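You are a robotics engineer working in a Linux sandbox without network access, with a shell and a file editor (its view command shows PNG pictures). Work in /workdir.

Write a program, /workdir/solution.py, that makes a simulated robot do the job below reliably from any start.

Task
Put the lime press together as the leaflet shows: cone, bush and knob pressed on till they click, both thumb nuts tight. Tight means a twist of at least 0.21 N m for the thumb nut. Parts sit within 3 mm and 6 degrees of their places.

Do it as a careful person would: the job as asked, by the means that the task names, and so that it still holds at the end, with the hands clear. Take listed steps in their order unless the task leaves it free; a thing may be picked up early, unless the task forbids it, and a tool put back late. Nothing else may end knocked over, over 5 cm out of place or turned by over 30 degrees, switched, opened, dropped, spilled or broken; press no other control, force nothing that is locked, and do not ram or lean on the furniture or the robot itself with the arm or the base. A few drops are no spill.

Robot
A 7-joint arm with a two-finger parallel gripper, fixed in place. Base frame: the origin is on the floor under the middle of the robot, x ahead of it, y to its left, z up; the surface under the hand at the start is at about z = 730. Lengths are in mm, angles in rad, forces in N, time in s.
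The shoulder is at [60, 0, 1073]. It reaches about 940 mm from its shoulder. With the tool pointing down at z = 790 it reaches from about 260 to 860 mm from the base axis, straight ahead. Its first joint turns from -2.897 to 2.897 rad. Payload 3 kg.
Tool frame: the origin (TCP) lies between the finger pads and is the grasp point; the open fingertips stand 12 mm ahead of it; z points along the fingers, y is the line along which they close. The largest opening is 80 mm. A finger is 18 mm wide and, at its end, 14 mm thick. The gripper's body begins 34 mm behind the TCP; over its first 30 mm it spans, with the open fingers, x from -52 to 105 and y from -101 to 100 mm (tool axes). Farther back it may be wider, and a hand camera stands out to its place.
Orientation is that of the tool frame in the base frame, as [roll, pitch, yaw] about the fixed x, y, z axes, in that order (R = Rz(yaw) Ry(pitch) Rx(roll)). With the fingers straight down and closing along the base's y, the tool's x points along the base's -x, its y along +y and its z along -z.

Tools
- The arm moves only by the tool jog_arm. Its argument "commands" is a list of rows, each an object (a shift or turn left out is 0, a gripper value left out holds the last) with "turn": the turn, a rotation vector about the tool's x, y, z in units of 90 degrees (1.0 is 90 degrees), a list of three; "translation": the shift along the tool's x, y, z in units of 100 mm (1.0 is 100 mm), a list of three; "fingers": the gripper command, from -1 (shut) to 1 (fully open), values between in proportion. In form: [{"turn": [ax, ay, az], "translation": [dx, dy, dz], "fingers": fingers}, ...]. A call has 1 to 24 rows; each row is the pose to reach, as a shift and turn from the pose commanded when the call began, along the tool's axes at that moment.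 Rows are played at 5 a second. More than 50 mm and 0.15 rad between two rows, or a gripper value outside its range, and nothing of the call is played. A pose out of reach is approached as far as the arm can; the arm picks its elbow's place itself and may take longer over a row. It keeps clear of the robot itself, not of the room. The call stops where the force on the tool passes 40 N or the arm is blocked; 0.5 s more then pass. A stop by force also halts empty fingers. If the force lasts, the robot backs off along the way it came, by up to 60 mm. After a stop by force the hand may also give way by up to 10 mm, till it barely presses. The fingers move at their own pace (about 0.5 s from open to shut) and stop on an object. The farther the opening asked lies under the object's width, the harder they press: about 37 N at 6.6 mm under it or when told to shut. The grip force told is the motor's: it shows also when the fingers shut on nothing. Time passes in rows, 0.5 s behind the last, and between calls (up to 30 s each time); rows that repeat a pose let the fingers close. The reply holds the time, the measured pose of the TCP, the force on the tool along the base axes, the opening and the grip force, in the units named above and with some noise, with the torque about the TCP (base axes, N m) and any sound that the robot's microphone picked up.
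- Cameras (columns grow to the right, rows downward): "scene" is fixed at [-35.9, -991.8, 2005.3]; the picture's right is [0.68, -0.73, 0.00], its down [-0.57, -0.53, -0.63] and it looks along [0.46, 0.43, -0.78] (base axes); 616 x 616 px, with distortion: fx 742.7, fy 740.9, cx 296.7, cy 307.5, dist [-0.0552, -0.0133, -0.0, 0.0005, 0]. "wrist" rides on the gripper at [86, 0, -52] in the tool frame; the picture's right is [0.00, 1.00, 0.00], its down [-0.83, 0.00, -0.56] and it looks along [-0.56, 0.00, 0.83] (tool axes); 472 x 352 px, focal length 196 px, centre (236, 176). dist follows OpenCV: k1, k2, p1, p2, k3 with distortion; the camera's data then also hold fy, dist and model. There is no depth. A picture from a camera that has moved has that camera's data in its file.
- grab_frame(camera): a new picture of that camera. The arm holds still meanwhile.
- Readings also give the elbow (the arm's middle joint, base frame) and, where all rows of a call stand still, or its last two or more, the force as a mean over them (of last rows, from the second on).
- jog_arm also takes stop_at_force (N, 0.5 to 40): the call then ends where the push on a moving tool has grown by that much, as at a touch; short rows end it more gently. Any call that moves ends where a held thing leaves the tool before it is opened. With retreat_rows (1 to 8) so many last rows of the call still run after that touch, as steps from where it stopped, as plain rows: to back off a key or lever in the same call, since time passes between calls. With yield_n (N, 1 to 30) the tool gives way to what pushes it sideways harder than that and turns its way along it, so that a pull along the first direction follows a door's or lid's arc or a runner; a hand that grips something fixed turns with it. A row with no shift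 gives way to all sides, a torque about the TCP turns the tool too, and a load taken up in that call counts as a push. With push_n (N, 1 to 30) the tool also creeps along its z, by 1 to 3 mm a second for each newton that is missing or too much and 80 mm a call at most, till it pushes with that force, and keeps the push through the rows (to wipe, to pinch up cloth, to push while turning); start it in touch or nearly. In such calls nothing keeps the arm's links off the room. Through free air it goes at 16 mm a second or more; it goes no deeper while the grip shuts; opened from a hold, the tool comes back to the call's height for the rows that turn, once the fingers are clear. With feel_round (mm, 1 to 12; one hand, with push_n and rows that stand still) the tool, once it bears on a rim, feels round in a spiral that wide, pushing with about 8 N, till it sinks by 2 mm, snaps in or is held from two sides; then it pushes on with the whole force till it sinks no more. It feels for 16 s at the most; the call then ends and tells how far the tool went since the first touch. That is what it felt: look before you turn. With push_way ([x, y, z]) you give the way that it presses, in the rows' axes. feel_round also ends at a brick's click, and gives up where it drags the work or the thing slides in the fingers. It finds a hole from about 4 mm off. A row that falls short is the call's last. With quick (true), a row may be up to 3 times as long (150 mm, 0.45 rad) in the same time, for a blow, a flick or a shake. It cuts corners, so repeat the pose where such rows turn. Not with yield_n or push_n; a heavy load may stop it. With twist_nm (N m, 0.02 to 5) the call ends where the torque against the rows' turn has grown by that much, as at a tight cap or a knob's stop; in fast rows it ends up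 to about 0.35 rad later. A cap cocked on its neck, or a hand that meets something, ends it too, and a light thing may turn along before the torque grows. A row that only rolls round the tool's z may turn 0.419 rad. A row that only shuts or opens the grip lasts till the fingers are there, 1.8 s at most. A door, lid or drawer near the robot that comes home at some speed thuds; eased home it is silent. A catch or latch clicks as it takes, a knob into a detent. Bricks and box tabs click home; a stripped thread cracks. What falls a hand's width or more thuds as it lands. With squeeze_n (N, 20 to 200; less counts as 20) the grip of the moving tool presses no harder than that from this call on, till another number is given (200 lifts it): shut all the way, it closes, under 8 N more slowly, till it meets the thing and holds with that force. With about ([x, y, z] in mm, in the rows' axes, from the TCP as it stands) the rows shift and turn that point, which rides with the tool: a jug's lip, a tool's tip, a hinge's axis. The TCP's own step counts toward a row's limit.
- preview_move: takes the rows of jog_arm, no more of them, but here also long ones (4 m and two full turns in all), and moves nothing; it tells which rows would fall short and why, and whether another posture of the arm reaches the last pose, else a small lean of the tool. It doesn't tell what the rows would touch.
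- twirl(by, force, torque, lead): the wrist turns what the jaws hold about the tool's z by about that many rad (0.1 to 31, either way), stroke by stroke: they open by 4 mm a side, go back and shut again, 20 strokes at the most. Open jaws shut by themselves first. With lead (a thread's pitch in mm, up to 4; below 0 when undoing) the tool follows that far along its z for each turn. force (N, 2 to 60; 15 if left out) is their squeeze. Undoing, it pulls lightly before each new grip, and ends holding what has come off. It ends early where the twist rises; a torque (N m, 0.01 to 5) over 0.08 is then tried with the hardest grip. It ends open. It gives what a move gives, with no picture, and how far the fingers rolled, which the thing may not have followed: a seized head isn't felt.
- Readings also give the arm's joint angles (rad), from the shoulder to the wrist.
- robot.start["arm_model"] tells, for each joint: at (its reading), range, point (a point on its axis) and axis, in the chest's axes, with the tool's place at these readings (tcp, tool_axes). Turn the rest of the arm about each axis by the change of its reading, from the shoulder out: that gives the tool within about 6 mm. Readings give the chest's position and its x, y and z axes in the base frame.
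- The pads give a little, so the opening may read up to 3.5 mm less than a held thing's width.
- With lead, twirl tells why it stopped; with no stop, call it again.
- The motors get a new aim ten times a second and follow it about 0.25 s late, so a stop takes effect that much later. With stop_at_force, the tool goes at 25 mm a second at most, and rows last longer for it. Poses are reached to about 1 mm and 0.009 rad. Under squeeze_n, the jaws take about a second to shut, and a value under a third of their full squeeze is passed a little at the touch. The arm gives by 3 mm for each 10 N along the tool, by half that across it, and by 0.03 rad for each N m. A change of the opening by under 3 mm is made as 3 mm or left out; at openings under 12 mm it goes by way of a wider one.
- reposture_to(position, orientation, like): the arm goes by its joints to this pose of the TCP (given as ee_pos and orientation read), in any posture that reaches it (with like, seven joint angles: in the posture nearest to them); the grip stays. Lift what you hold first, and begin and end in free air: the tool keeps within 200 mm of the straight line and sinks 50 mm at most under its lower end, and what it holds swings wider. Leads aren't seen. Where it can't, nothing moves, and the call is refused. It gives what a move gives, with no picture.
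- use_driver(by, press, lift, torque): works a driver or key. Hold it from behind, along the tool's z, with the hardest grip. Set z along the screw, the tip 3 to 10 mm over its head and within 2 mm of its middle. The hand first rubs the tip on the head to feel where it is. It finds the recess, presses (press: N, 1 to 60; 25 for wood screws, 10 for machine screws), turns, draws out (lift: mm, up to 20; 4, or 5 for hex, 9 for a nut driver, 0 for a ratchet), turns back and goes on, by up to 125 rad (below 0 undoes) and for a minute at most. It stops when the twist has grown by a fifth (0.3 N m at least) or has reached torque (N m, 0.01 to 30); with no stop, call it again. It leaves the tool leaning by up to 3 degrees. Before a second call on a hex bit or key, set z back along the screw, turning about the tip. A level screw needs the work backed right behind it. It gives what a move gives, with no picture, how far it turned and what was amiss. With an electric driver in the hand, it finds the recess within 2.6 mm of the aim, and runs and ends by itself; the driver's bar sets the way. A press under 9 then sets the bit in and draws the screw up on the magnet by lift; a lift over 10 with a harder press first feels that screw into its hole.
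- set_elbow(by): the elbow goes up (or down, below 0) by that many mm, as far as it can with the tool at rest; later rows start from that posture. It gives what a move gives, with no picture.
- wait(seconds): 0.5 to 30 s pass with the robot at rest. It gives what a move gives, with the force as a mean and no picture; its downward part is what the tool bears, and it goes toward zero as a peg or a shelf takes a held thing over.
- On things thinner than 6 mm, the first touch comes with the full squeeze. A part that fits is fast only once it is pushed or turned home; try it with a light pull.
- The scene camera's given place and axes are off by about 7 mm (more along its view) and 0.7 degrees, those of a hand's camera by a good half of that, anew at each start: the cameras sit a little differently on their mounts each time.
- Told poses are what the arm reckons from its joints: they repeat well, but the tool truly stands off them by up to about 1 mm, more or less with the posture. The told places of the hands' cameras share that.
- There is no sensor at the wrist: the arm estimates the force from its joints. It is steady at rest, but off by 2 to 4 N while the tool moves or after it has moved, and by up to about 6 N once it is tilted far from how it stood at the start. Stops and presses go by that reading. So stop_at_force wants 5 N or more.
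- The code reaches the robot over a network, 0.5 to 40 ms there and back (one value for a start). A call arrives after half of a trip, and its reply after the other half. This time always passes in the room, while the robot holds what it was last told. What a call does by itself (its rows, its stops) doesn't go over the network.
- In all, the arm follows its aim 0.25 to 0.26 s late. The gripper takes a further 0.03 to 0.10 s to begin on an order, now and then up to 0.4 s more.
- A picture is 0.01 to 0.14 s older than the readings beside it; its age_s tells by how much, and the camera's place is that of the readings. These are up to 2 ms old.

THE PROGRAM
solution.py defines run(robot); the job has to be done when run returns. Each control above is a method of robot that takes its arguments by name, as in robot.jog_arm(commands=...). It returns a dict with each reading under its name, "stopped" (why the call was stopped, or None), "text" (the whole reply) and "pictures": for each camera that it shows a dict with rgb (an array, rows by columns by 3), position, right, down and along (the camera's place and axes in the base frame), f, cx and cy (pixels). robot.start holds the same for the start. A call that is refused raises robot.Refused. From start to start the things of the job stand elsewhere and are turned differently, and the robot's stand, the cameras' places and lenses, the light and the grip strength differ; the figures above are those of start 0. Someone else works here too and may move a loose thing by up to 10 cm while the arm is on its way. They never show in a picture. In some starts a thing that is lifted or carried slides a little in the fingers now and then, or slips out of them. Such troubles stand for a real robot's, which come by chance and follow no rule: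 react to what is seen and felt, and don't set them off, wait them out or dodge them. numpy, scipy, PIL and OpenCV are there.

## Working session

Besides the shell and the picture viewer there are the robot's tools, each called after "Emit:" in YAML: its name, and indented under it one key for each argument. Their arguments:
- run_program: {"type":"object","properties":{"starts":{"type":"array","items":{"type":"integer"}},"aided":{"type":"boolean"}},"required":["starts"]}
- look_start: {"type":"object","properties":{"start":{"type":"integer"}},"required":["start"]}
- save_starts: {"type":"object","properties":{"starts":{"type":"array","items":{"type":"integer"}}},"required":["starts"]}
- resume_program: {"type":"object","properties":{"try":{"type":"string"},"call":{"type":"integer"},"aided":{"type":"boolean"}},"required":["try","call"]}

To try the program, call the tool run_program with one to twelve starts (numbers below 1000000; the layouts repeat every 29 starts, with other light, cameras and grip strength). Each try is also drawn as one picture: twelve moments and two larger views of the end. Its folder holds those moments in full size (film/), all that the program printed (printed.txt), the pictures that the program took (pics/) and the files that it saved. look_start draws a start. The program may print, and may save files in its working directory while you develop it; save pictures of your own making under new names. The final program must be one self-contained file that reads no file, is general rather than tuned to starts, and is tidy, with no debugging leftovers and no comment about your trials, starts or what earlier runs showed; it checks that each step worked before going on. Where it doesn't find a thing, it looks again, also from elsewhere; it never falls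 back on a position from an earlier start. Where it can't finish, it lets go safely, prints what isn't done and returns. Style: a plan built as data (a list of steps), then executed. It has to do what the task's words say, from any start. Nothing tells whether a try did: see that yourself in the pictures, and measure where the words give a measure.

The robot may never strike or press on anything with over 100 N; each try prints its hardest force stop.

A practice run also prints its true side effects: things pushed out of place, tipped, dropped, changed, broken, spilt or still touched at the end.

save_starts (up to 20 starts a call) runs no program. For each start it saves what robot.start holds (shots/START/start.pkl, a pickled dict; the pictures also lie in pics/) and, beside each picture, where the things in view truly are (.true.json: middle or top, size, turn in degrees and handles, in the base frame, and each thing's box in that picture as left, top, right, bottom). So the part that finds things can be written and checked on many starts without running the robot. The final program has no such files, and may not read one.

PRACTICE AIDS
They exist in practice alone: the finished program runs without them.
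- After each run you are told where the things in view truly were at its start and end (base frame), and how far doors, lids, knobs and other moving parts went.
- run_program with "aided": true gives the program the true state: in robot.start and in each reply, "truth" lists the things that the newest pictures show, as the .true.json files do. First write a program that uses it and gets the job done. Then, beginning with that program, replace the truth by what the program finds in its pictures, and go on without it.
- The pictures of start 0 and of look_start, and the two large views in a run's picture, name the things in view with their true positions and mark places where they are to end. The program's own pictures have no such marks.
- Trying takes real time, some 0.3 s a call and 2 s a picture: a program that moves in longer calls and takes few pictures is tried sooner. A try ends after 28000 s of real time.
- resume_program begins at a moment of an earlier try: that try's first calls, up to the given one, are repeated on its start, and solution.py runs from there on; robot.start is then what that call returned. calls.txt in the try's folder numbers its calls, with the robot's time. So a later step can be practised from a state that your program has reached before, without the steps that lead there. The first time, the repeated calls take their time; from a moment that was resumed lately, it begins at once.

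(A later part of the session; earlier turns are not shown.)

```bash
cd /workdir; cat dev/src/j_plan.py; cat dev/src/g_scout.py
```

```text
# ---------------------------------------------------------------- the plan

KIT = (
    dict(name="cup", shape=CUP, width=58, waist=40, hold=46),
    dict(name="sieve", shape=SIEVE, width=58, waist=16, hold=21.8),
    dict(name="cone", shape=CONE, width=36, waist=11, hold=17, ends=(0,)),
    dict(name="plunger", shape=PLUNGER, width=10, waist=90, hold=104, ends=(0,), lies=103),
    dict(name="cross bar", shape=BAR, width=32, waist=8, hold=13.2, ends=(0,), round=False),
    dict(name="bush", shape=BUSH, width=28, waist=15.5, hold=23),
    dict(name="thumb nut", shape=NUT, width=29.6, waist=11.5, hold=14.5),
    dict(name="thumb nut", shape=NUT, width=29.6, waist=11.5, hold=14.5),
    dict(name="knob", shape=KNOB, width=38, waist=20, hold=21),
)

IN_RING = Seat("cup", onto="stand", entry=22, height=14)
ON_CUP = Seat("sieve", onto="cup", entry=74, height=66)
IN_SIEVE = Seat("cone", onto="sieve", entry=92, height=80, proud=1)
ON_CONE = Seat("plunger", onto="cone", entry=116, height=80)
ON_POSTS = Seat("cross bar", onto="stand", entry=205, height=150, peeks=(-45, 45))
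IN_BAR = Seat("bush", onto="plunger", entry=205, height=152, proud=1)
RIGHT_STUD = Seat("thumb nut", onto="stud", entry=175, height=162, proud=7, y=-POST_Y)
LEFT_STUD = Seat("thumb nut", onto="stud", entry=175, height=162, proud=7, y=POST_Y)
ON_ROD = Seat("knob", onto="plunger", entry=205, height=195, proud=1.5)

PLAN = (
    ("place", IN_RING),
    ("place", ON_CUP),
    ("place", IN_SIEVE),
    ("press", IN_SIEVE),
    ("place", ON_CONE),
    ("place", ON_POSTS),
    ("place", IN_BAR),
    ("press", IN_BAR),
    ("place", RIGHT_STUD),
    ("tighten", RIGHT_STUD),
    ("place", LEFT_STUD),
    ("tighten", LEFT_STUD),
    ("place", ON_ROD),
    ("press", ON_ROD),
)

TRIES = 8


def attempt(action, *arguments):
    """Runs an action; tells whether it went without trouble."""
    try:
        action(*arguments)
    except (Trouble, ValueError) as trouble:
        print(f"Trouble: {trouble}")
        return False
    return True


def run(robot):
    mover = Mover(Arm(robot), Bench([Part(pose=None, **entry) for entry in KIT]))
    scout = Scout(mover)
    fitter = Fitter(Hands(scout))
    tries, left = dict.fromkeys(PLAN, 0), list(PLAN)
    if any(attempt(scout.begin) for _ in range(3)):
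        while left and tries[left[0]] < TRIES:
            action, seat = left[0]
            tries[action, seat] += 1
            if not attempt(fitter.perform, action, seat):
                any(attempt(fitter.recover, seat) for _ in range(3))
            left = [step for step in PLAN if not fitter.is_done(*step)]
        if mover.load:
            attempt(fitter.hands.let_go)
        attempt(fitter.hands.restore_stand)
        attempt(mover.travel, mover.perch)
    for action, seat in left:
        print(f"Not done: {action} the {seat.part}")
    if not left:
        print("The lime press is put together.")
# ---------------------------------------------------------------- looking about

class Scout:
    """Takes the hand camera to where it can see, and keeps the model of the bench true."""

    FOUND = 0.3

    def __init__(self, mover):
        self.mover, self.arm, self.bench = mover, mover.arm, mover.bench
        self.eye = Eye(self.arm)
        self.finder = Finder(self.eye, self.bench)
        self.surveys = 0

    def look_from(self, *poses):
        """Pictures from those of the tool poses that can be reached."""
        pictures = []
        for pose in poses:
            approach = self.mover.choose([pose], 0, self.arm.gap, least=10)
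            if approach:
                self.mover.travel(approach)
                pictures.append(self.eye.snap())
        return pictures

    def look_at(self, body, count=2):
        """Close pictures of a body from different sides."""
        distance, points = 170 + 1.2 * body.shape.radius, apply(body.pose, body.shape.points[::7])
        blinds = self.mover.obstacles(but=[body])
        goals, costs, yaws = [], [], []
        for yaw, lean, scale in product(np.arange(12) * PI / 6, (0, 15 * DEG), (1, 1.3, 1.7)):
            camera = hand_frame((0, 0, 0), yaw, lean) @ self.eye.mount
            spot = body.middle - scale * distance * camera[:3, 2]
            hidden = np.mean(np.min([blind.entry(spot, points - spot) for blind in blinds], axis=0) < 1)
            goals.append(hand_frame(spot - camera[:3, 3], yaw, lean))
            costs.append(scale + lean + 3 * hidden)
            yaws.append(yaw)
        pictures = []
        for _ in range(count):
            approach = self.mover.choose(goals, costs, self.arm.gap, least=16)
            if approach is None:
                raise Trouble("there is no place to look from")
            self.mover.travel(approach)
            pictures.append(self.eye.snap())
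            costs = costs + 2 * np.exp(-(wrap(np.array(yaws) - heading(-approach.goal[:3, 0])) / 0.9) ** 2)
        return pictures

    def find_bench(self):
        """Finds the stand from high up, and with it the bench that it stands on."""
        scene, shoulder = self.arm.robot.start["pictures"]["scene"], self.mover.linkage.shoulder
        eye, along = np.array(scene["position"]), np.array(scene["along"])
        ahead = heading(eye + along * (BOARD_TOP - eye[2]) / along[2] - shoulder)
        self.mover.slide(shifted(self.arm.aim, (1100 - self.arm.aim[2, 3]) * UP))
        for radius, turn in product((380, 470), (0, 0.5, -0.5, 1.0, -1.0)):
            pose = frame(shoulder, (ahead + turn) * UP) @ hand_frame((radius, 0, 100), 0)
            self.mover.perch = self.mover.choose([pose], 0, self.arm.gap)
            pictures = self.look_from(pose)
            likeness, pose = self.finder.stand(pictures)
            note('bench', round(likeness, 2))
            if likeness > 0.22:
                self.bench.set_site(pose)
                return pictures
        raise Trouble("the stand can't be found")

    def survey(self):
        """Pictures of the whole bench, from other places each time."""
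        back, side, yaw = ((-170, 260, 0), (-110, 200, 0.5), (-230, 230, -0.5))[self.surveys % 3]
        self.surveys += 1
        self.mover.travel(self.mover.perch)
        if not self.mover.load:
            self.arm.set_gap(80)
        return self.look_from(*(self.bench.site @ hand_frame((back, y, 350), yaw * np.sign(y - 1), -12 * DEG)
                                for y in (-side, 0, side)))

    def begin(self):
        """Finds the stand, calibrates the camera on it, and finds the parts."""
        wide = self.find_bench() + self.survey()
        site = self.bench.site
        wide += self.look_from(*(site @ hand_frame((0, 0, 290), yaw) for yaw in np.arange(-1, 3) * PI / 2))
        near = self.look_from(*(site @ hand_frame((0, side * POST_Y, 205), yaw)
                                for side, yaw in ((1, PI / 2), (1, 0), (-1, 0), (-1, -PI / 2))))
        self.bench.set_site(self.eye.calibrate(self.bench.stand, wide + near))
        self.find_lost(wide)

    def find_lost(self, pictures):
        """Looks in the pictures for every loose part whose place isn't known."""
        lost = [part for part in self.bench.parts if part.pose is None]
        for part in sorted(lost, key=lambda part: (part.shape.paint in ("steel", "dark"), -part.shape.radius)):
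            likeness, pose = self.finder.search(part, pictures)
            note('find', part.name, round(likeness, 2), part if pose is None else Body(part.shape, pose))
            part.pose = pose if likeness > self.FOUND else None

    def review(self, pictures, but):
        """Finds anew the loose parts that should be in the last picture but aren't."""
        picture = pictures[-1]
        for part in self.bench.things(but=[but, *self.bench.press]):
            if picture.shows(part, self.bench.things(but=[part])) > 0.8:
                likeness, _ = self.finder.recheck(part, [picture])
                note('review', part.name, round(likeness, 2)) if likeness < 0.35 else None
                if likeness < 0.12:
                    part.pose = None

    def inspect(self, part):
        """Finds out from close by just how a loose part lies."""
        for turn in range(7):
            if part.pose is None:
                self.find_lost(self.survey() if turn % 3 else self.look_at(self.bench.stand, 3))
                continue
            aimed, pictures = part.middle, self.look_at(part)
            part.misses = tuple(miss for miss in part.misses if norm(miss - aimed) > 60)
            likeness, pose = self.finder.examine(part, [aimed], pictures)
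            note('inspect', part.name, round(likeness, 2), part if pose is None else Body(part.shape, pose))
            part.pose = pose if likeness > self.FOUND else None
            part.misses = (*part.misses, aimed) if part.pose is None else ()
            self.review(pictures, but=part)
            if any(other.pose is None for other in self.bench.parts):
                self.find_lost(pictures)
            if part.pose is not None and norm(part.middle - aimed) < 25:
                part.pose = self.finder.settle(part, pictures)
                return
        raise Trouble(f"the {part.name} can't be found")

    def track_press(self, pictures, focus=(0, 0, 0)):
        """Measures where the stand is now, most truly at a point of its frame."""
        stand = self.bench.stand
        others = self.bench.things(but=[stand, self.mover.load])
        rough = Body(STAND, self.eye.fit(stand, (6, 6, 0, 0, 0, 0.06), pictures, others, reaches=(12, 8, 4, 2.5)))
        fits = [Body(STAND, self.eye.fit(start, (0.8, 0.8, 0.5, 0.002, 0.002, 0.01), pictures, others, (2, 1.5, 1.5)))
                for start in (stand, rough)]
        scores = [self.eye.likeness(body, pictures, others) for body in fits]
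        if max(scores) < 0.2:
            raise Trouble("the stand isn't where it was")
        best = fits[scores[1] > 1.15 * scores[0]].pose
        point = apply(best, focus)
        pose = frame((*point[:2], self.bench.top + focus[2]), heading(best[:3, 0]) * UP) @ frame(np.negative(focus))
        note('track', np.round(scores, 2), (inv(stand.pose) @ pose)[:2, 3], round(heading((inv(stand.pose) @ pose)[:3, 0]) / DEG, 2), 'rough', (inv(stand.pose) @ rough.pose)[:2, 3], pose[:2, 3]) if max(scores) < 0.35 or norm((pose - stand.pose)[:2, 3]) > 1.2 else None
        self.bench.move_press(pose)

    def take_stock(self):
        """Looks over the whole bench and finds whatever isn't where it was."""
        pictures, stand = self.survey(), self.bench.stand
        likeness, pose = self.finder.stand(pictures)
        before = self.eye.likeness(stand, pictures, self.bench.press[1:])
        note('stock', round(before, 2), round(likeness, 2), None if pose is None else (inv(stand.pose) @ pose)[:2, 3])
        if likeness > max(0.22, 1.3 * before):
            self.bench.move_press(pose)
        for part in self.bench.things(but=[self.mover.load, *self.bench.press]):
            if self.finder.recheck(part, pictures)[0] < 0.15:
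                part.pose = None
        self.find_lost(pictures)
```

```bash
cd /workdir; ./build.sh final; cat dev/src/h_hands.py
```

```text
1815 solution.py
# ---------------------------------------------------------------- handling parts

class Hands:
    """Picks parts up and sets them down."""

    LEANS = -55 * DEG, 28 * DEG
    STRAIGHT = 3 * DEG
    DRAG_PUSH = 8

    def __init__(self, scout):
        self.scout, self.mover, self.arm = scout, scout.mover, scout.arm
        self.bench, self.eye = scout.bench, scout.eye
        self.stand_place = None

    @staticmethod
    def opening(part):
        return min(80, max(part.width + 16, 34))

    def grasps(self, part):
        """Tool poses that grip the part, and their costs: least where it needs no second grip."""
        axis, flat = part.pose[:3, 2], abs(part.pose[2, 2]) > np.cos(8 * DEG)
        if part.round and flat:
            ways = [(yaw, 0) for yaw in np.arange(24) * PI / 12]
        else:
            square = heading(axis if part.round else part.pose[:3, 0])
            twists = np.array((0, 8, -8, 16, -16) if part.round else (0,)) * DEG
            ways = [(square + turn + twist, twist) for turn, twist in product((0, PI), twists)]
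        offsets = list(product((0, 2, 4, 7), (0,) if flat else (0, 4, -4)))
        goals, costs = [], []
        for yaw, twist in ways:
            straight = -np.arctan2(axis[:2] @ (np.cos(yaw), np.sin(yaw)), axis[2])
            for lean in (straight, *np.arange(-70, 50, 7) * DEG):
                skew = wrap(lean - straight)
                if abs(lean) > 71 * DEG:
                    continue
                hand = hand_frame((0, 0, 0), yaw, lean)
                if abs(skew) < 30 * DEG:
                    point = apply(part.pose, part.hold * UP)
                else:
                    point = apply(part.pose, part.waist * UP) - 4 * hand[:3, 2]
                left = abs(skew - np.clip(skew, *self.LEANS))
                cost = 2 * (abs(skew) > self.STRAIGHT) + 0.5 * abs(skew) + 6 * left + 4 * abs(twist)
                for rise, aside in offsets:
                    goals.append(shifted(hand, point + rise * UP + aside * hand[:3, 0]))
                    costs.append(cost + 0.15 * (rise + abs(aside)))
        return goals, costs

    def grasp(self, part, limit=np.inf):
        """The best approach for gripping the part, or None."""
        goals, costs = self.grasps(part)
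        top = apply(part.pose, part.shape.points)[:, 2].max()
        rises = [top + 50 - goal[2, 3] for goal in goals]
        near = [part] + [body for body in self.bench.press if body.distance(part.middle[None])[0] < 30]
        return self.mover.choose(goals, costs, self.opening(part), rises, close=near, limit=limit)

    def reach_for(self, part, approach):
        """Goes to the hover pose and looks once more; tells how far the part is from where it was seen."""
        self.mover.travel(approach)
        likeness, pose = self.scout.finder.recheck(part, [self.eye.snap()])
        shift = Body(part.shape, pose).middle - part.middle
        note('hover', round(likeness, 2), shift, 'cost', round(approach.cost, 2), 'lean', round((PI - tilt_of(approach.goal)) / DEG))
        if likeness < 0.2 or norm(shift) > 5:
            part.pose = part.pose if part.seat else None
            raise Trouble(f"the {part.name} isn't where it was")
        part.pose = pose
        self.mover.slide(shifted(approach.hover, shift))
        return shift

    def pick(self, part, approach):
        if approach is None:
            raise Trouble(f"the {part.name} can't be reached")
        self.arm.set_gap(self.opening(part))
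        if not self.mover.feel(shifted(approach.goal, self.reach_for(part, approach)), 10, within=4):
            raise Trouble(f"the fingers met something on the way to the {part.name}")
        self.arm.set_gap(0)
        note('gap', self.arm.gap)
        if not part.width - 7 < self.arm.gap < part.width + 4:
            self.arm.set_gap(self.opening(part))
            part.pose = None
            raise Trouble(f"the fingers missed the {part.name}")
        self.hold(part)
        if not self.mover.feel(shifted(self.arm.aim, 30 * UP), 14):
            self.release()
            raise Trouble(f"the {part.name} is stuck")
        self.check_grip(self.eye.snap())

    def crowding(self, part, spots):
        """Roughly how hard it would be to grip the part at each of the spots."""
        spots = np.array(spots)
        room = np.min([body.distance(spots, 200) for body in self.mover.obstacles(but=[part])], axis=0)
        far = norm((spots - self.mover.linkage.shoulder)[:, :2], axis=1)
        return 2 * ramp(room, 160, 30) + 3 * ramp(far, 660, 860)

    def pulls(self, part):
        """Shifts that take the part along the bench past everything else, the best first, and if that frees it."""
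        start, level = part.pose, self.bench.levels(part.middle)
        points, others = apply(start, part.shape.points), self.mover.obstacles(but=[part])
        options, lengths = [], (2.4 * part.shape.girth,) if part.rolls else (40, 80, 120)
        for pull in np.vstack([ring(length, 0, count=16) for length in lengths]):
            way = np.array([frame(shift) for shift in spaced(0.3 * pull, pull, 10)])
            if self.bench.levels(part.middle + pull) == level and clearance(way, others, points).min() > 4:
                options.append([self.crowding(part, [part.middle + pull])[0], pull])
        options, frees = sorted(options, key=lambda option: option[0])[:12], False
        for option in options:
            part.pose = shifted(start, option[1])
            approach = self.grasp(part, limit=4)
            option[0] += approach.cost if approach else 5
            frees = frees or approach is not None
        part.pose = start
        return [pull for _, pull in sorted(options, key=lambda option: option[0])], frees

    def put_aside(self, part):
        """Sets a loose part down at the front of the board."""
        self.scout.inspect(part)
        self.pick(part, self.grasp(part))
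        self.stage(back=-60 - part.shape.radius)

    def make_room(self, part):
        """Moves the nearest loose neighbour of the part away; tells whether there was one to move."""
        others = self.bench.things(but=[part, *self.bench.press])
        gaps = {other: part.distance(apply(other.pose, other.shape.points)).min() for other in others}
        for other in sorted(others, key=gaps.get):
            if gaps[other] < 90 and self.grasp(other):
                self.put_aside(other)
                return True
        return False

    def in_way(self, shift, but):
        """The loose parts that the stand would run into."""
        way = np.array([shifted(self.bench.stand.pose, step) for step in spaced(0.1 * shift, shift, 10)])
        others = self.bench.things(but=[but, *self.bench.press])
        return [other for other in others if clearance(way, [other], STAND.points).min() < 3]

    def slide_stand(self, shift, past=None):
        """Slides the stand sideways, holding a post low down so that it doesn't tip."""
        for other in self.in_way(shift, past):
            self.put_aside(other)
        stand = self.bench.stand
        self.scout.track_press(self.scout.look_at(stand))
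        ways = product((-POST_Y, POST_Y), (60, 75, 90), np.arange(24) * PI / 12, (-80, -70, -60))
        goals = [hand_frame(apply(stand.pose, (0, y, z)), yaw, lean * DEG) for y, z, yaw, lean in ways]
        heights = np.array(goals)[:, 2, 3] - self.bench.top
        approach = self.mover.choose(goals, heights / 50, 80, STUD_TOP + 40 - heights, self.bench.press, onward=shift)
        if approach is None:
            raise Trouble("the stand can't be reached")
        self.arm.set_gap(80)
        self.mover.travel(approach)
        if not self.mover.feel(approach.goal, 12, within=3):
            raise Trouble("the fingers met something on the way to the stand")
        self.arm.set_gap(0)
        self.mover.slide(shifted(self.arm.aim, 2 * UP))
        held, start = self.arm.gap > 7, self.arm.pose
        arrived = held and self.mover.feel(shifted(self.arm.aim, shift), 30, within=10)
        note('slid', shift, held, arrived, self.arm.gap, self.arm.state['contact_force'], self.arm.state['stopped'], (inv(stand.pose) @ approach.goal)[:3, 2:].ravel())
        moved = (self.arm.pose - start)[:3, 3] * (1, 1, 0)
        self.bench.move_press(shifted(stand.pose, moved))
        self.mover.slide(shifted(self.arm.aim, -2 * UP))
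        self.arm.set_gap(80)
        self.mover.slide(shifted(approach.hover, moved))
        self.scout.track_press(self.scout.look_at(stand))
        if not arrived:
            raise Trouble("the stand doesn't slide")

    def uncover(self, part):
        """Slides the stand aside if the part lies behind it; tells whether it did."""
        stand = self.bench.stand
        behind, across, _ = apply(inv(stand.pose), part.middle)
        if behind < 60 or abs(across) > 150:
            return False
        shifts = [(across + side * 210) * self.bench.site[:3, 1] for side in (-1, 1)]
        if self.stand_place is None:
            self.stand_place = stand.middle
        self.slide_stand(min(shifts, key=lambda shift: norm(shift) + 150 * len(self.in_way(shift, part))), past=part)
        return True

    def restore_stand(self):
        """Slides the stand back to where it stood, if it has been slid aside."""
        if self.stand_place is not None and norm(self.stand_place - self.bench.stand.middle) > 15:
            self.slide_stand((self.stand_place - self.bench.stand.middle) * (1, 1, 0))
        self.stand_place = None

    def touches(self, part, pull):
        """Tool poses with the shut fingertips on the part, where the pull won't tip it, and their costs."""
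        tips = np.vstack([solid.points for solid in finger_solids(0)])
        if part.round:
            offsets = [-0.5 * part.shape.girth * pull / norm(pull)]
        else:
            offsets = [along * part.pose[:3, 0] for along in (-25, 25, -48, 48)]
        goals, costs = [], []
        for yaw, lean, roll in product(np.arange(24) * PI / 12, (-45, -30, -15, 0, 10, 20, 28), range(-30, 31, 10)):
            hand = hand_frame((0, 0, 0), yaw, lean * DEG, roll * DEG)
            edge = apply(hand, tips)
            edge = edge[edge[:, 2] < edge[:, 2].min() + 0.1].mean(0)
            for offset in offsets:
                spot = apply(part.pose, part.shape.belly) + offset + 100 * UP
                spot[2] -= min(part.entry(spot, -UP[None])[0], 100)
                goals.append(shifted(hand, spot + 2 * UP - edge))
                costs.append(norm(offset) / 60 + abs(lean) / 40 + abs(roll) / 20)
        return goals, costs

    def draw_out(self, part, pulls):
        """Slides the part, with the fingertips on its top, by the first of the pulls that the arm can make, if any."""
        for pull in pulls:
            approach = self.mover.choose(*self.touches(part, pull), 0, 50, close=[part], onward=pull)
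            if approach:
                break
        else:
            return False
        self.arm.set_gap(0)
        goal = shifted(approach.goal, self.reach_for(part, approach))
        self.mover.slide(shifted(goal, 12 * UP))
        if self.mover.feel(shifted(goal, -16 * UP), 6):
            raise Trouble(f"the fingertips missed the {part.name}")
        note('draw', pull, self.arm.pose[:3, 3] - goal[:3, 3], self.arm.state['contact_force'])
        self.arm.push_down(self.DRAG_PUSH)
        note('pressing', self.arm.state['contact_force'], self.arm.pose[:3, 3])
        self.arm.push_down(self.DRAG_PUSH, pull)
        note('drawn', self.arm.state['contact_force'], self.arm.pose[:3, 3], self.arm.state['stopped'])
        part.pose = shifted(part.pose, 0.6 * pull if part.rolls else pull)
        self.mover.failures.append(approach.goal)
        self.mover.slide(shifted(self.arm.aim, 40 * UP))
        return True

    def bring_in_reach(self, part, turn):
        """Does what it can for a part that can't be gripped where it lies, in another way at each turn."""
        pulls, frees = self.pulls(part)
        draw, clear = partial(self.draw_out, pulls=pulls[turn:] + pulls[:turn]), self.make_room
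        remedies = [draw, clear] if frees else [clear, draw]
        remedies.insert(2 if turn < 4 else 0, self.uncover)
        if not any(remedy(part) for remedy in remedies):
            raise Trouble(f"the {part.name} can't be reached")

    def hold(self, part):
        """Takes the part as the load: centred and squared between the pads."""
        grip = inv(self.arm.pose) @ part.pose
        tilt = np.arctan2(grip[0, 2], grip[2, 2])
        middle = apply(grip, part.shape.middle) * (1, 0, 1)
        self.mover.load = part
        self.mover.grip = frame(middle, (0, tilt, 0)) @ frame(-part.shape.middle)

    @property
    def skew(self):
        """How far the load is turned in the fingers from hanging straight."""
        return PI - tilt_of(self.mover.grip)

    def check_grip(self, picture):
        """Measures where the load sits in the fingers, allowing that it may have slid or turned."""
        part = self.mover.load
        part.pose = picture.hand @ self.mover.grip
        spin, far = 0 if part.round else 0.004, (10, 6, 4, 2.5, 1.5)
        slack = np.ptp(part.shape.points[:, 2]) - part.hold + FINGERTIP
        guesses = [(1, 0, (1.5, 0.4, 0, 0, 0, spin), (4, 2.5, 1.5)), (0.75, 0, (4, 0.4, 4, 0, 0.2, spin), far)]
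        guesses += [(0.85, slid, (0.2, 0.4, 4, 0, 0.01, spin), far) for slid in np.arange(0, slack, 7)]
        fits = []
        for chance, slid, spread, reaches in guesses:
            start = Body(part.shape, shifted(part.pose, -slid * UP))
            body = Body(part.shape, self.eye.fit(start, spread, [picture], [], reaches))
            aside = norm((body.middle - part.middle)[:2])
            fits.append(((chance - 0.25 * ramp(aside, 1.8, 3)) * self.eye.likeness(body, [picture], []), body))
        likeness, body = max(fits, key=lambda fit: fit[0])
        note('grip', np.round([f[0] for f in fits], 2), *(np.r_[(inv(picture.hand) @ p)[:3, 3], wrap(np.arctan2(*(inv(picture.hand) @ p)[[0, 2], 2]) - PI) / DEG] for p in (part.pose, body.pose))) if body is not fits[0][1] or likeness < 0.45 else None
        if likeness > 0.1:
            part.pose, self.mover.grip = body.pose, inv(picture.hand) @ body.pose
        picture.blinds.append(Body(part.shape, part.pose))

    def release(self):
        part = self.mover.load
        part.pose, self.mover.load = self.arm.pose @ self.mover.grip, None
        self.arm.set_gap(min(80, part.width + 12))

    def stage(self, back=-20):
        """Sets the load down on a free spot, no farther back than given, as near to upright as it can."""
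        self.check_grip(self.eye.snap())
        part, grip, site = self.mover.load, self.mover.grip, self.bench.site
        spots = apply(site, lattice(np.arange(-150, back, 30), np.arange(-330, 331, 30), [10])).reshape(-1, 3)
        room = np.min([body.distance(spots, 200) for body in self.mover.obstacles()], axis=0) - part.shape.radius
        prices = 2 * ramp(room, 130, 20) + norm(spots - self.arm.pose[:3, 3], axis=1) / 600
        prices += 3 * ramp(norm(spots[:, :2], axis=1), 700, 800) + 10 * (room < 20)
        straight = np.arctan2(-grip[0, 2], -grip[2, 2])
        rests = ((0, 0), (PI / 2, 4), (-PI / 2, 4), (PI, 8)) if part.round else ((0, 0),)
        goals, costs = [], []
        for i, yaw, (rest, price), miss in product(np.argsort(prices)[:8], np.arange(8) * PI / 4, rests,
                                                   np.arange(-20, 21, 4) * DEG):
            lean = wrap(straight + rest + miss)
            if abs(lean) < 75 * DEG:
                hand = hand_frame((0, 0, 0), yaw, lean)
                points = apply(hand @ grip, part.shape.points)
                foot = (*apply(hand @ grip, part.shape.middle)[:2], points[:, 2].min())
                goals.append(shifted(hand, (*spots[i, :2], self.bench.top + 0.5) - np.array(foot)))
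                costs.append(prices[i] + price + 9 * abs(miss))
        approach = self.mover.choose(goals, costs, min(80, part.width + 12), 25, least=8) if goals else None
        if approach is None:
            raise Trouble(f"there is no place to set the {part.name} down")
        note('stage', approach.goal[:3, 3], 'cost', round(approach.cost, 2), 'tilt', round(tilt_of(approach.goal @ grip) / DEG))
        self.mover.travel(approach)
        self.mover.feel(approach.goal, 6)
        self.release()
        self.mover.slide(shifted(self.arm.aim, 40 * UP))

    def let_go(self):
        """Lowers the load till it rests on whatever is below, and leaves it there."""
        self.mover.feel(shifted(self.arm.aim, (self.bench.top - self.arm.aim[2, 3]) * UP))
        self.release()
        self.mover.slide(shifted(self.arm.aim, 60 * UP))

    def fetch(self, part):
        """Gets the part to hang straight in the fingers, setting it down in between if need be."""
        for turn in range(8):
            self.scout.inspect(part)
            approach = self.grasp(part)
            if approach is None:
                self.bring_in_reach(part, turn)
                continue
            self.pick(part, approach)
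            if self.stand_place is not None:
                self.stage(back=-60 - part.shape.radius)
                self.restore_stand()
            elif self.skew > 2 * self.STRAIGHT:
                self.stage()
            else:
                return
        raise Trouble(f"the {part.name} can't be gripped upright")
```

```bash
cd /workdir; cat dev/src/i_fit.py; cat dev/src/f_find.py
```

```text
# ---------------------------------------------------------------- putting parts together

class Fitter:
    """Carries out the steps of the leaflet: place, press and tighten."""

    NUDGES = ((0, 0), (0, 0), (-1, 0), (1, 0), (-2, 0), (2, 0), (0, 1), (0, -1),
              (-1.2, 1.2), (1.2, -1.2), (-1.2, -1.2), (1.2, 1.2))
    PUSHES = (14, 20, 25, 30, 30)
    TWIST, PROOF, SNUG, PITCH = 0.4, 0.32, 0.08, 1.25

    def __init__(self, hands):
        self.hands, self.scout, self.mover = hands, hands.scout, hands.mover
        self.arm, self.bench, self.eye = hands.arm, hands.bench, hands.eye

    def over(self, seat, height, spin=0.0):
        """The pose of a part at a height over its seat."""
        return self.bench.stand.pose @ frame((0, seat.y, height), spin * UP)

    def height(self):
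        """How high the load's foot is above the stand's."""
        return (self.arm.pose @ self.mover.grip)[2, 3] - self.bench.top

    def line_up(self, seat):
        """Brings the load over its seat; tells its spin there and how low the hand can take it."""
        part, grip = self.mover.load, self.mover.grip
        spins = np.arange(24) * PI / 12 if part.round else (PI / 2, -PI / 2)
        options = list(product(seat.height + seat.proud + np.arange(13), spins))
        goals = [self.over(seat, *option) @ inv(grip) for option in options]
        costs = [0.3 * (height - seat.height) for height, _ in options]
        rises = [max(seat.entry + 22, 130) - height for height, _ in options]
        approach = self.mover.choose(goals, costs, min(80, part.width + 12), rises, close=self.bench.press)
        if approach is None:
            raise Trouble(f"the {part.name} can't be seated with this grip")
        self.mover.travel(approach)
        lowest = inv(self.bench.stand.pose) @ approach.goal @ grip
        note('line up', round(heading(lowest[:3, 0]) / DEG), 'drop', round(lowest[2, 3] - seat.height - seat.proud), 'cost', round(approach.cost, 2))
        return heading(lowest[:3, 0]), lowest[2, 3]

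    def measure(self, seat):
        """Measures the load and the press in the same pictures; tells how far off the seat's axis to aim."""
        hover, pictures = self.arm.aim, []
        for side in seat.peeks:
            self.mover.slide(hover @ frame((0, side, 0)))
            pictures.append(self.eye.snap())
            self.hands.check_grip(pictures[-1])
        self.mover.slide(hover)
        if self.hands.skew > 2.5 * self.hands.STRAIGHT:
            raise Trouble(f"the {seat.part} has turned in the fingers")
        self.scout.track_press(pictures, (0, seat.y, seat.height))
        if seat.onto == "stand":
            return np.zeros(3)
        mate = next((part for part in self.bench.press[1:] if part.name == seat.onto), Body(STUD, self.over(seat, 0)))
        others = [part for part in self.bench.press[1:] if part is not mate]
        pose = self.eye.fit(mate, (0.8, 0.8, 0, 0.004, 0.004, 0), pictures, others, (4, 2.5, 1.5))
        note('mate', round(self.eye.likeness(Body(mate.shape, pose), pictures, others), 2), (pose - mate.pose)[:2, 3])
        along = (self.bench.top + seat.entry - pose[2, 3]) / pose[2, 2]
        return apply(pose, along * UP) - self.over(seat, seat.entry)[:3, 3]

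    def insert(self, seat):
        """Lowers the load to its seat, lifting it clear and aiming anew wherever it is held up."""
        spin, lowest = self.line_up(seat)

        def hand(height, shift):
            return shifted(self.over(seat, height, spin), shift) @ inv(self.mover.grip)

        if self.height() > seat.entry + 30:
            self.mover.slide(hand(seat.entry + 22, self.measure(seat)))
        for count, nudge in enumerate(self.NUDGES):
            nudge = self.arm.pose[:3, :2] @ nudge * (1, 1, 0)
            aside = self.measure(seat) + nudge
            self.mover.slide(hand(seat.entry + 6, aside))
            if self.mover.feel(hand(max(seat.entry - 10, lowest), aside)) and seat.entry - 10 > lowest:
                self.mover.feel(hand(lowest, nudge))
            note('insert', aside[:2], 'short by', round(self.height() - lowest, 1), self.arm.state['contact_force'])
            if lowest + 2.5 < self.height() < lowest + 12:
                self.arm.push_down(8)
                note('pushed', round(self.height() - lowest, 1), self.arm.state['contact_force'])
            if self.height() < lowest + min(3 + 0.4 * count, 4.5):
                return
            self.mover.slide(shifted(self.arm.aim, (seat.entry + 22 - self.height()) * UP), step=9)
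        raise Trouble(f"the {seat.part} doesn't go into its place")

    def sits(self, part, seat, *heights):
        """Tells by sight whether the part sits level at one of the heights over the seat."""
        part.seat, part.pose = None, self.over(seat, heights[0], PI / 2)
        pictures = self.scout.look_at(part)
        self.scout.track_press(pictures, (0, seat.y, seat.height))
        others, play = self.bench.things(but=[part]), 0 if part.round else 0.02

        def fit(height, spread):
            start = Body(part.shape, self.over(seat, height, PI / 2))
            body = Body(part.shape, self.eye.fit(start, spread, pictures, others, (6, 4, 2.5, 1.5)))
            return self.eye.likeness(body, pictures, others), norm(body.middle - start.middle), body.pose

        level, off, pose = max((fit(height, (1, 1, 0, 0, 0, play)) for height in heights), key=lambda fit: fit[0])
        free, _, part.pose = fit(np.mean(heights), (3, 3, 3, 0.06, 0.06, play))
        note('sits', part.name, np.round([level, free], 2), round(off, 1), part)
        if level > max(0.22, 0.6 * free) and off < 3:
            part.seat, part.pose = seat, pose
        return part.seat is seat

    def nearest(self, seat, lost=np.inf):
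        """The nearest loose part for the seat and its distance; a lost one counts as that far off."""
        spot = self.over(seat, seat.height)[:3, 3]
        ways = {part: lost if part.pose is None else norm(part.middle - spot)
                for part in self.bench.parts if part.name == seat.part and not part.seat}
        return min(ways.items(), key=lambda way: way[1])

    def place(self, seat):
        """Puts the nearest loose part of its kind into the seat."""
        part, _ = self.nearest(seat)
        self.hands.fetch(part)
        self.arm.clicked = False
        self.insert(seat)
        self.hands.release()
        self.mover.slide(shifted(self.arm.aim, 45 * UP))
        if not self.sits(part, seat, seat.height + seat.proud):
            raise Trouble(f"the {part.name} doesn't sit in its place")

    def come_down_on(self, part, height, gap):
        """Lowers the upright hand till its TCP is on a seated part's axis, at a height above its foot."""
        goals = [hand_frame(part.pose[:3, 3] + (height + 2) * UP, yaw) for yaw in np.arange(24) * PI / 12]
        approach = self.mover.choose(goals, 0, gap, 45, close=self.bench.press)
        if approach is None:
            raise Trouble(f"the {part.name} can't be reached")
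        goal = shifted(approach.goal, self.hands.reach_for(part, approach) - 2 * UP)
        self.arm.set_gap(gap)
        self.mover.slide(shifted(goal, 20 * UP))
        if not self.mover.feel(goal, within=4.5):
            raise Trouble(f"the fingers met something on the way to the {part.name}")

    def press(self, seat):
        """Presses on the part till it clicks, with a fingertip either side of the rod where that stands out."""
        part = self.bench.part_in(seat)
        top = part.shape.points[:, 2].max()
        self.come_down_on(part, top + FINGERTIP, 15 if seat.height + top < seat.entry else 0)
        for force in self.PUSHES:
            if not self.arm.clicked:
                self.arm.push_down(force)
        part.fast = self.arm.clicked
        note('pressed', self.arm.pose[2, 3], self.arm.state['contact_force'], part.fast)
        self.mover.slide(shifted(self.arm.aim, 45 * UP))
        if not part.fast:
            raise Trouble(f"the {part.name} didn't click")
        part.pose = shifted(part.pose, -seat.proud * UP)

    def resists_twist(self, part):
        """Grips the nut hard and turns it on slowly; tells whether the twist rises to what is wanted."""
        spare = self.mover.linkage.range[6].mean() - self.arm.posture[6]
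        self.mover.slide(self.arm.aim @ frame(turn=np.clip(spare, -0.7, 0) * UP))
        self.arm.set_gap(0)
        if self.arm.gap < part.width - 7:
            raise Trouble(f"the fingers missed the {part.name}")
        rows = [{"turn": [0, 0, 0.02 * count]} for count in range(1, 21)]
        self.arm.command("jog_arm", commands=rows, twist_nm=self.PROOF)
        note('proof', self.arm.state['stopped'], self.arm.state['ft_torque'], self.arm.gap)
        resists = self.arm.stopped_by("torque")
        if resists:
            self.arm.slide(self.arm.aim @ frame(turn=self.SNUG * UP))
        self.arm.set_gap(part.width + 12)
        return resists

    def is_tight(self, part):
        """The arm's sense of twist drifts, so the nut has to resist three times running."""
        return all(self.resists_twist(part) for _ in range(3))

    def tighten(self, seat):
        """Runs the nut down its stud till the twist shows that it is tight."""
        part = self.bench.part_in(seat)
        self.come_down_on(part, part.hold, part.width + 10)
        left = (part.pose[2, 3] - self.bench.top - seat.height) / self.PITCH * 2 * PI
        tight = left < 20 and self.is_tight(part)
        for _ in range(5):
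            if not tight:
                turn = float(np.clip(left + 6, 6, 24))
                self.arm.command("twirl", by=turn, force=20, torque=self.TWIST, lead=self.PITCH)
                note('twirl', round(turn), self.arm.pose[:3, 3], self.arm.state['stopped'], self.arm.state.get('fingers rolled'), self.arm.state['contact_force'])
                left -= self.arm.state.get("fingers rolled", turn)
                tight = self.is_tight(part)
        self.mover.slide(shifted(self.arm.aim, 45 * UP))
        part.fast = self.sits(part, seat, seat.height) and tight
        if not part.fast:
            raise Trouble(f"the {part.name} isn't tight")

    def perform(self, action, seat):
        if self.mover.load:
            self.hands.stage()
        getattr(self, action)(seat)

    def is_done(self, action, seat):
        part = self.bench.part_in(seat)
        return part is not None and (action == "place" or part.fast)

    def check_seat(self, seat):
        """Looks whether the seat still holds its part, or whether one has dropped into it."""
        part = self.bench.part_in(seat)
        part, distance = (part, 0) if part else self.nearest(seat, lost=0)
        if distance < 75 and not part.fast:
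            pose = part.pose
            if not self.sits(part, seat, *spaced(seat.height + seat.proud, seat.height, 2)):
                part.pose = pose

    def recover(self, seat):
        """Gets the hand clear and empty after trouble at a seat, and looks how things stand."""
        self.mover.failures.append(self.mover.target)
        if not self.mover.load and self.arm.gap > 4:
            self.arm.set_gap(self.arm.gap + 8 * (self.arm.state["grasp_force"] > 5))
        if self.arm.aim[2, 3] < self.bench.top + 260:
            self.mover.feel(shifted(self.arm.aim, 30 * UP), 15)
        if self.mover.load:
            self.hands.stage()
        self.scout.take_stock()
        self.check_seat(seat)
        all_found = all(part.pose is not None for part in self.bench.parts)
        if all_found and not self.bench.part_in(seat) and len(self.bench.press) > 1:
            self.check_seat(self.bench.press[-1].seat)


# ---------------------------------------------------------------- finding things in pictures

def likeliest(*options):
    return max(options, key=lambda option: option[0])


class Finder:
    """Works out from pictures where parts are and which way up."""

    AREA = (-370, 160), (-490, 470)
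    SURE = 0.5

    def __init__(self, eye, bench):
        self.eye, self.bench = eye, bench

    def patches(self, part, pictures):
        """The likeliest spots for a painted part: where all pictures show its paint."""
        step = 6.0
        grid = apply(self.bench.site, lattice(*(np.arange(*span, step) for span in (*self.AREA, (-6, 220)))))
        total, count = np.zeros(grid.shape[:3]), np.full(grid.shape[:3], 0.7)
        masks = [other for other in self.bench.things(but=[part]) if other.shape.paint != "green" or not part.round]
        for picture in pictures:
            pixels = picture.project(grid).reshape(len(grid), -1, 2)
            hidden = picture.silhouette([*picture.blinds, *masks])
            clear = picture.inside(pixels) & (sample(hidden.astype(np.float32), pixels) < 0.5)
            total += (clear * sample(picture.paints[part.shape.paint], pixels)).reshape(total.shape)
            count += clear.reshape(total.shape)
        width = 0.4 * part.shape.radius / step
        spot, around = (ndimage.gaussian_filter(total / count, (w, w, 0.7)) for w in (width, 3 * width))
        match = (spot - around) * np.linspace(1, 0.5, grid.shape[2])
        peaks = (match == ndimage.maximum_filter(match, (5, 5, 9))) & (match > 0.25 * match.max())
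        return grid[peaks][np.argsort(-match[peaks])[:8]]

    def guesses(self, part, spot, tilt, resting, reach):
        """Poses of the part at a tilt and all spins: at the spot, or resting on the bench below it."""
        fineness = 24 / reach if resting and part.round else 0.5
        count = 1 if part.round and tilt % 180 == 0 else max(12, int(fineness * part.shape.radius))
        for spin in np.arange(count if part.round else count // 2) * 2 * PI / count:
            pose = frame(spot, spin * UP) @ frame(turn=(tilt * DEG, 0, 0)) @ frame(-part.shape.middle)
            lowest = apply(pose, part.shape.points)[:, 2].min()
            for level in self.bench.levels(spot, 45) if resting else [lowest]:
                yield shifted(pose, (level - lowest) * UP)

    def locate(self, part, spots, pictures, tilts, resting, reach=24):
        """The pose near one of the spots, from one of the tilts, that suits the pictures best, and how well."""
        others = self.bench.things(but=[part])
        views = [(picture, picture.evidence(part.shape.paint, others)) for picture in pictures]
        across = np.arange(-reach, reach + 1, 3)
        shifts = lattice(across, across, [0] if resting else np.arange(-12, 13, 4)).reshape(-1, 3)
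        flat = resting and tilts == part.ends
        solids = [self.bench.surrounds] + (others if part.shape.paint == "steel" else [])
        starts = []
        for spot, tilt in product(spots, tilts):
            chance = (1 if flat else 0.85) * (1 - tilt / 3600)
            for pose in self.guesses(part, spot, tilt, resting, reach):
                scores = self.eye.sweep(Body(part.shape, pose), shifts, views)
                body = Body(part.shape, shifted(pose, shifts[scores.argmax()]))
                if all(solid.distance(body.middle[None])[0] > 4 for solid in solids):
                    credit = chance * (0.7 if any(norm(body.middle - miss) < 40 for miss in part.misses) else 1)
                    starts.append((scores.max() * credit, body, credit))
        spread = (5, 5, 2, 0, 0) if flat else (5, 5, 5, 0.3, 0.3)
        best, tried = (0.0, None), []
        for _, start, chance in sorted(starts, key=lambda option: -option[0]):
            if len(tried) < 8 and sum(norm(start.middle - middle) < 40 for middle in tried) < max(2, 6 / len(spots)):
                tried.append(start.middle)
                pose = self.eye.fit(start, (*spread, 0.15 * (not part.round)), pictures, others, (6, 4, 3, 2, 1.5))
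                body = Body(part.shape, pose)
                shown = ramp(sum(picture.shows(body, others) for picture in pictures), 0.2, 0.9)
                likeness = chance * shown * self.support(body, others) * self.eye.likeness(body, pictures, others)
                best = likeliest(best, (likeness, pose))
        return best

    def examine(self, part, spots, pictures):
        """The part's pose near one of the spots, whichever way it is turned, and how well it suits the pictures."""
        best = self.locate(part, spots, pictures, part.ends, resting=True)
        if best[0] > self.SURE:
            spots = [apply(best[1], part.shape.middle)]
        elif part.round:
            best = likeliest(best, self.locate(part, spots, pictures, (part.lies,), resting=True))
        tilts = (*part.ends, 45, part.lies, 135) if part.round else part.ends
        return likeliest(best, self.locate(part, spots, pictures, tilts, resting=False))

    def search(self, part, pictures):
        """The part's pose anywhere on the bench, and how well it suits the pictures."""
        if part.shape.paint != "steel":
            return self.examine(part, self.patches(part, pictures), pictures)
        tiles = apply(self.bench.site, lattice(*(np.arange(*span, 90) + 45 for span in self.AREA), [0])).reshape(-1, 3)
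        best = self.locate(part, tiles, pictures, part.ends, resting=True, reach=45)
        if best[0] < self.SURE:
            in_press = apply(self.bench.stand.pose, [50 * UP, 140 * UP])
            best = likeliest(best, self.locate(part, in_press, pictures, (0, 20), resting=False))
        if best[0] < self.SURE:
            best = likeliest(best, self.locate(part, tiles, pictures, (part.lies,), resting=True, reach=45))
        return best

    def settle(self, part, pictures):
        """The part's pose, made level if it is as good as standing on the bench."""
        axis = part.pose[:3, 2]
        level = frame(turn=np.cross(axis, UP) * np.sign(axis[2]))[:3, :3]
        pose = frame(part.middle)
        pose[:3, :3] = level @ part.pose[:3, :3]
        pose = pose @ frame(-part.shape.middle)
        above = min((part.middle[2] - part.shape.middle[2] - z for z in self.bench.levels(part.middle)), key=abs)
        if abs(axis[2]) < np.cos(5 * DEG) or abs(above) > 3.5:
            return part.pose
        start, spread = Body(part.shape, shifted(pose, -above * UP)), (3, 3, 0, 0, 0, 0 if part.round else 0.03)
        return self.eye.fit(start, spread, pictures, self.bench.things(but=[part]))

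    def support(self, body, others):
        """1 for a body that rests on something, less for one that floats or is sunk in the bench."""
        points = apply(body.pose, body.shape.points)
        above = min(self.bench.ground.distance(points).min(), self.bench.surrounds.distance(points).min() + 4)
        gap = min([above] + [max(other.distance(points).min() - 5, 0) for other in others])
        return 0.5 + 0.5 * np.exp(-0.5 * (gap / 3) ** 2)

    def recheck(self, part, pictures):
        """The part's pose if it has shifted a little at most, and how well that suits the pictures."""
        others = self.bench.things(but=[part])
        tilted = 0.1 < tilt_of(part.pose) < PI - 0.1
        spread = (1, 1, 1, 0, 0, 0) if tilted else (3, 3, 0, 0, 0, 0 if part.round else 0.03)
        pose = self.eye.fit(part, spread, pictures, others, (6, 3, 2, 1.5))
        return self.eye.likeness(Body(part.shape, pose), pictures, others), pose

    def stand(self, pictures):
        """The stand's pose, facing away from the robot, and how well it suits the pictures."""
        grid = lattice(*[np.arange(-1100, 1100, 10)] * 2, [self.bench.top])[:, :, 0]
        views, green = [(picture, picture.paints["green"]) for picture in pictures], np.zeros(grid.shape[:2])
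        for picture, evidence in views:
            pixels = picture.project(grid + 14 * UP)
            green += sample(evidence, pixels) * picture.inside(pixels)
        green = ndimage.gaussian_filter(green, 4)
        peaks = (green == ndimage.maximum_filter(green, 11)) & (green > 0.15)
        shifts = lattice(*[np.arange(-60, 61, 4)] * 2, [0]).reshape(-1, 3)
        starts = []
        for spot, turn in product(grid[peaks][np.argsort(-green[peaks])[:3]], np.arange(-12, 12) * PI / 24):
            body = Body(STAND, frame(spot, (heading(spot) + turn) * UP))
            scores = self.eye.sweep(body, shifts, views)
            starts.append((scores.max(), shifted(body.pose, shifts[scores.argmax()])))
        best = (0.0, None)
        for _, pose in sorted(starts, key=lambda option: -option[0])[:5]:
            load = [Body(part.shape, pose @ inv(self.bench.stand.pose) @ part.pose) for part in self.bench.press[1:]]
            pose = self.eye.fit(Body(STAND, pose), (8, 8, 0, 0, 0, 0.1), pictures, load, (6, 3, 2, 1.5))
            best = likeliest(best, (self.eye.likeness(Body(STAND, pose), pictures, load), pose))
        return best
```

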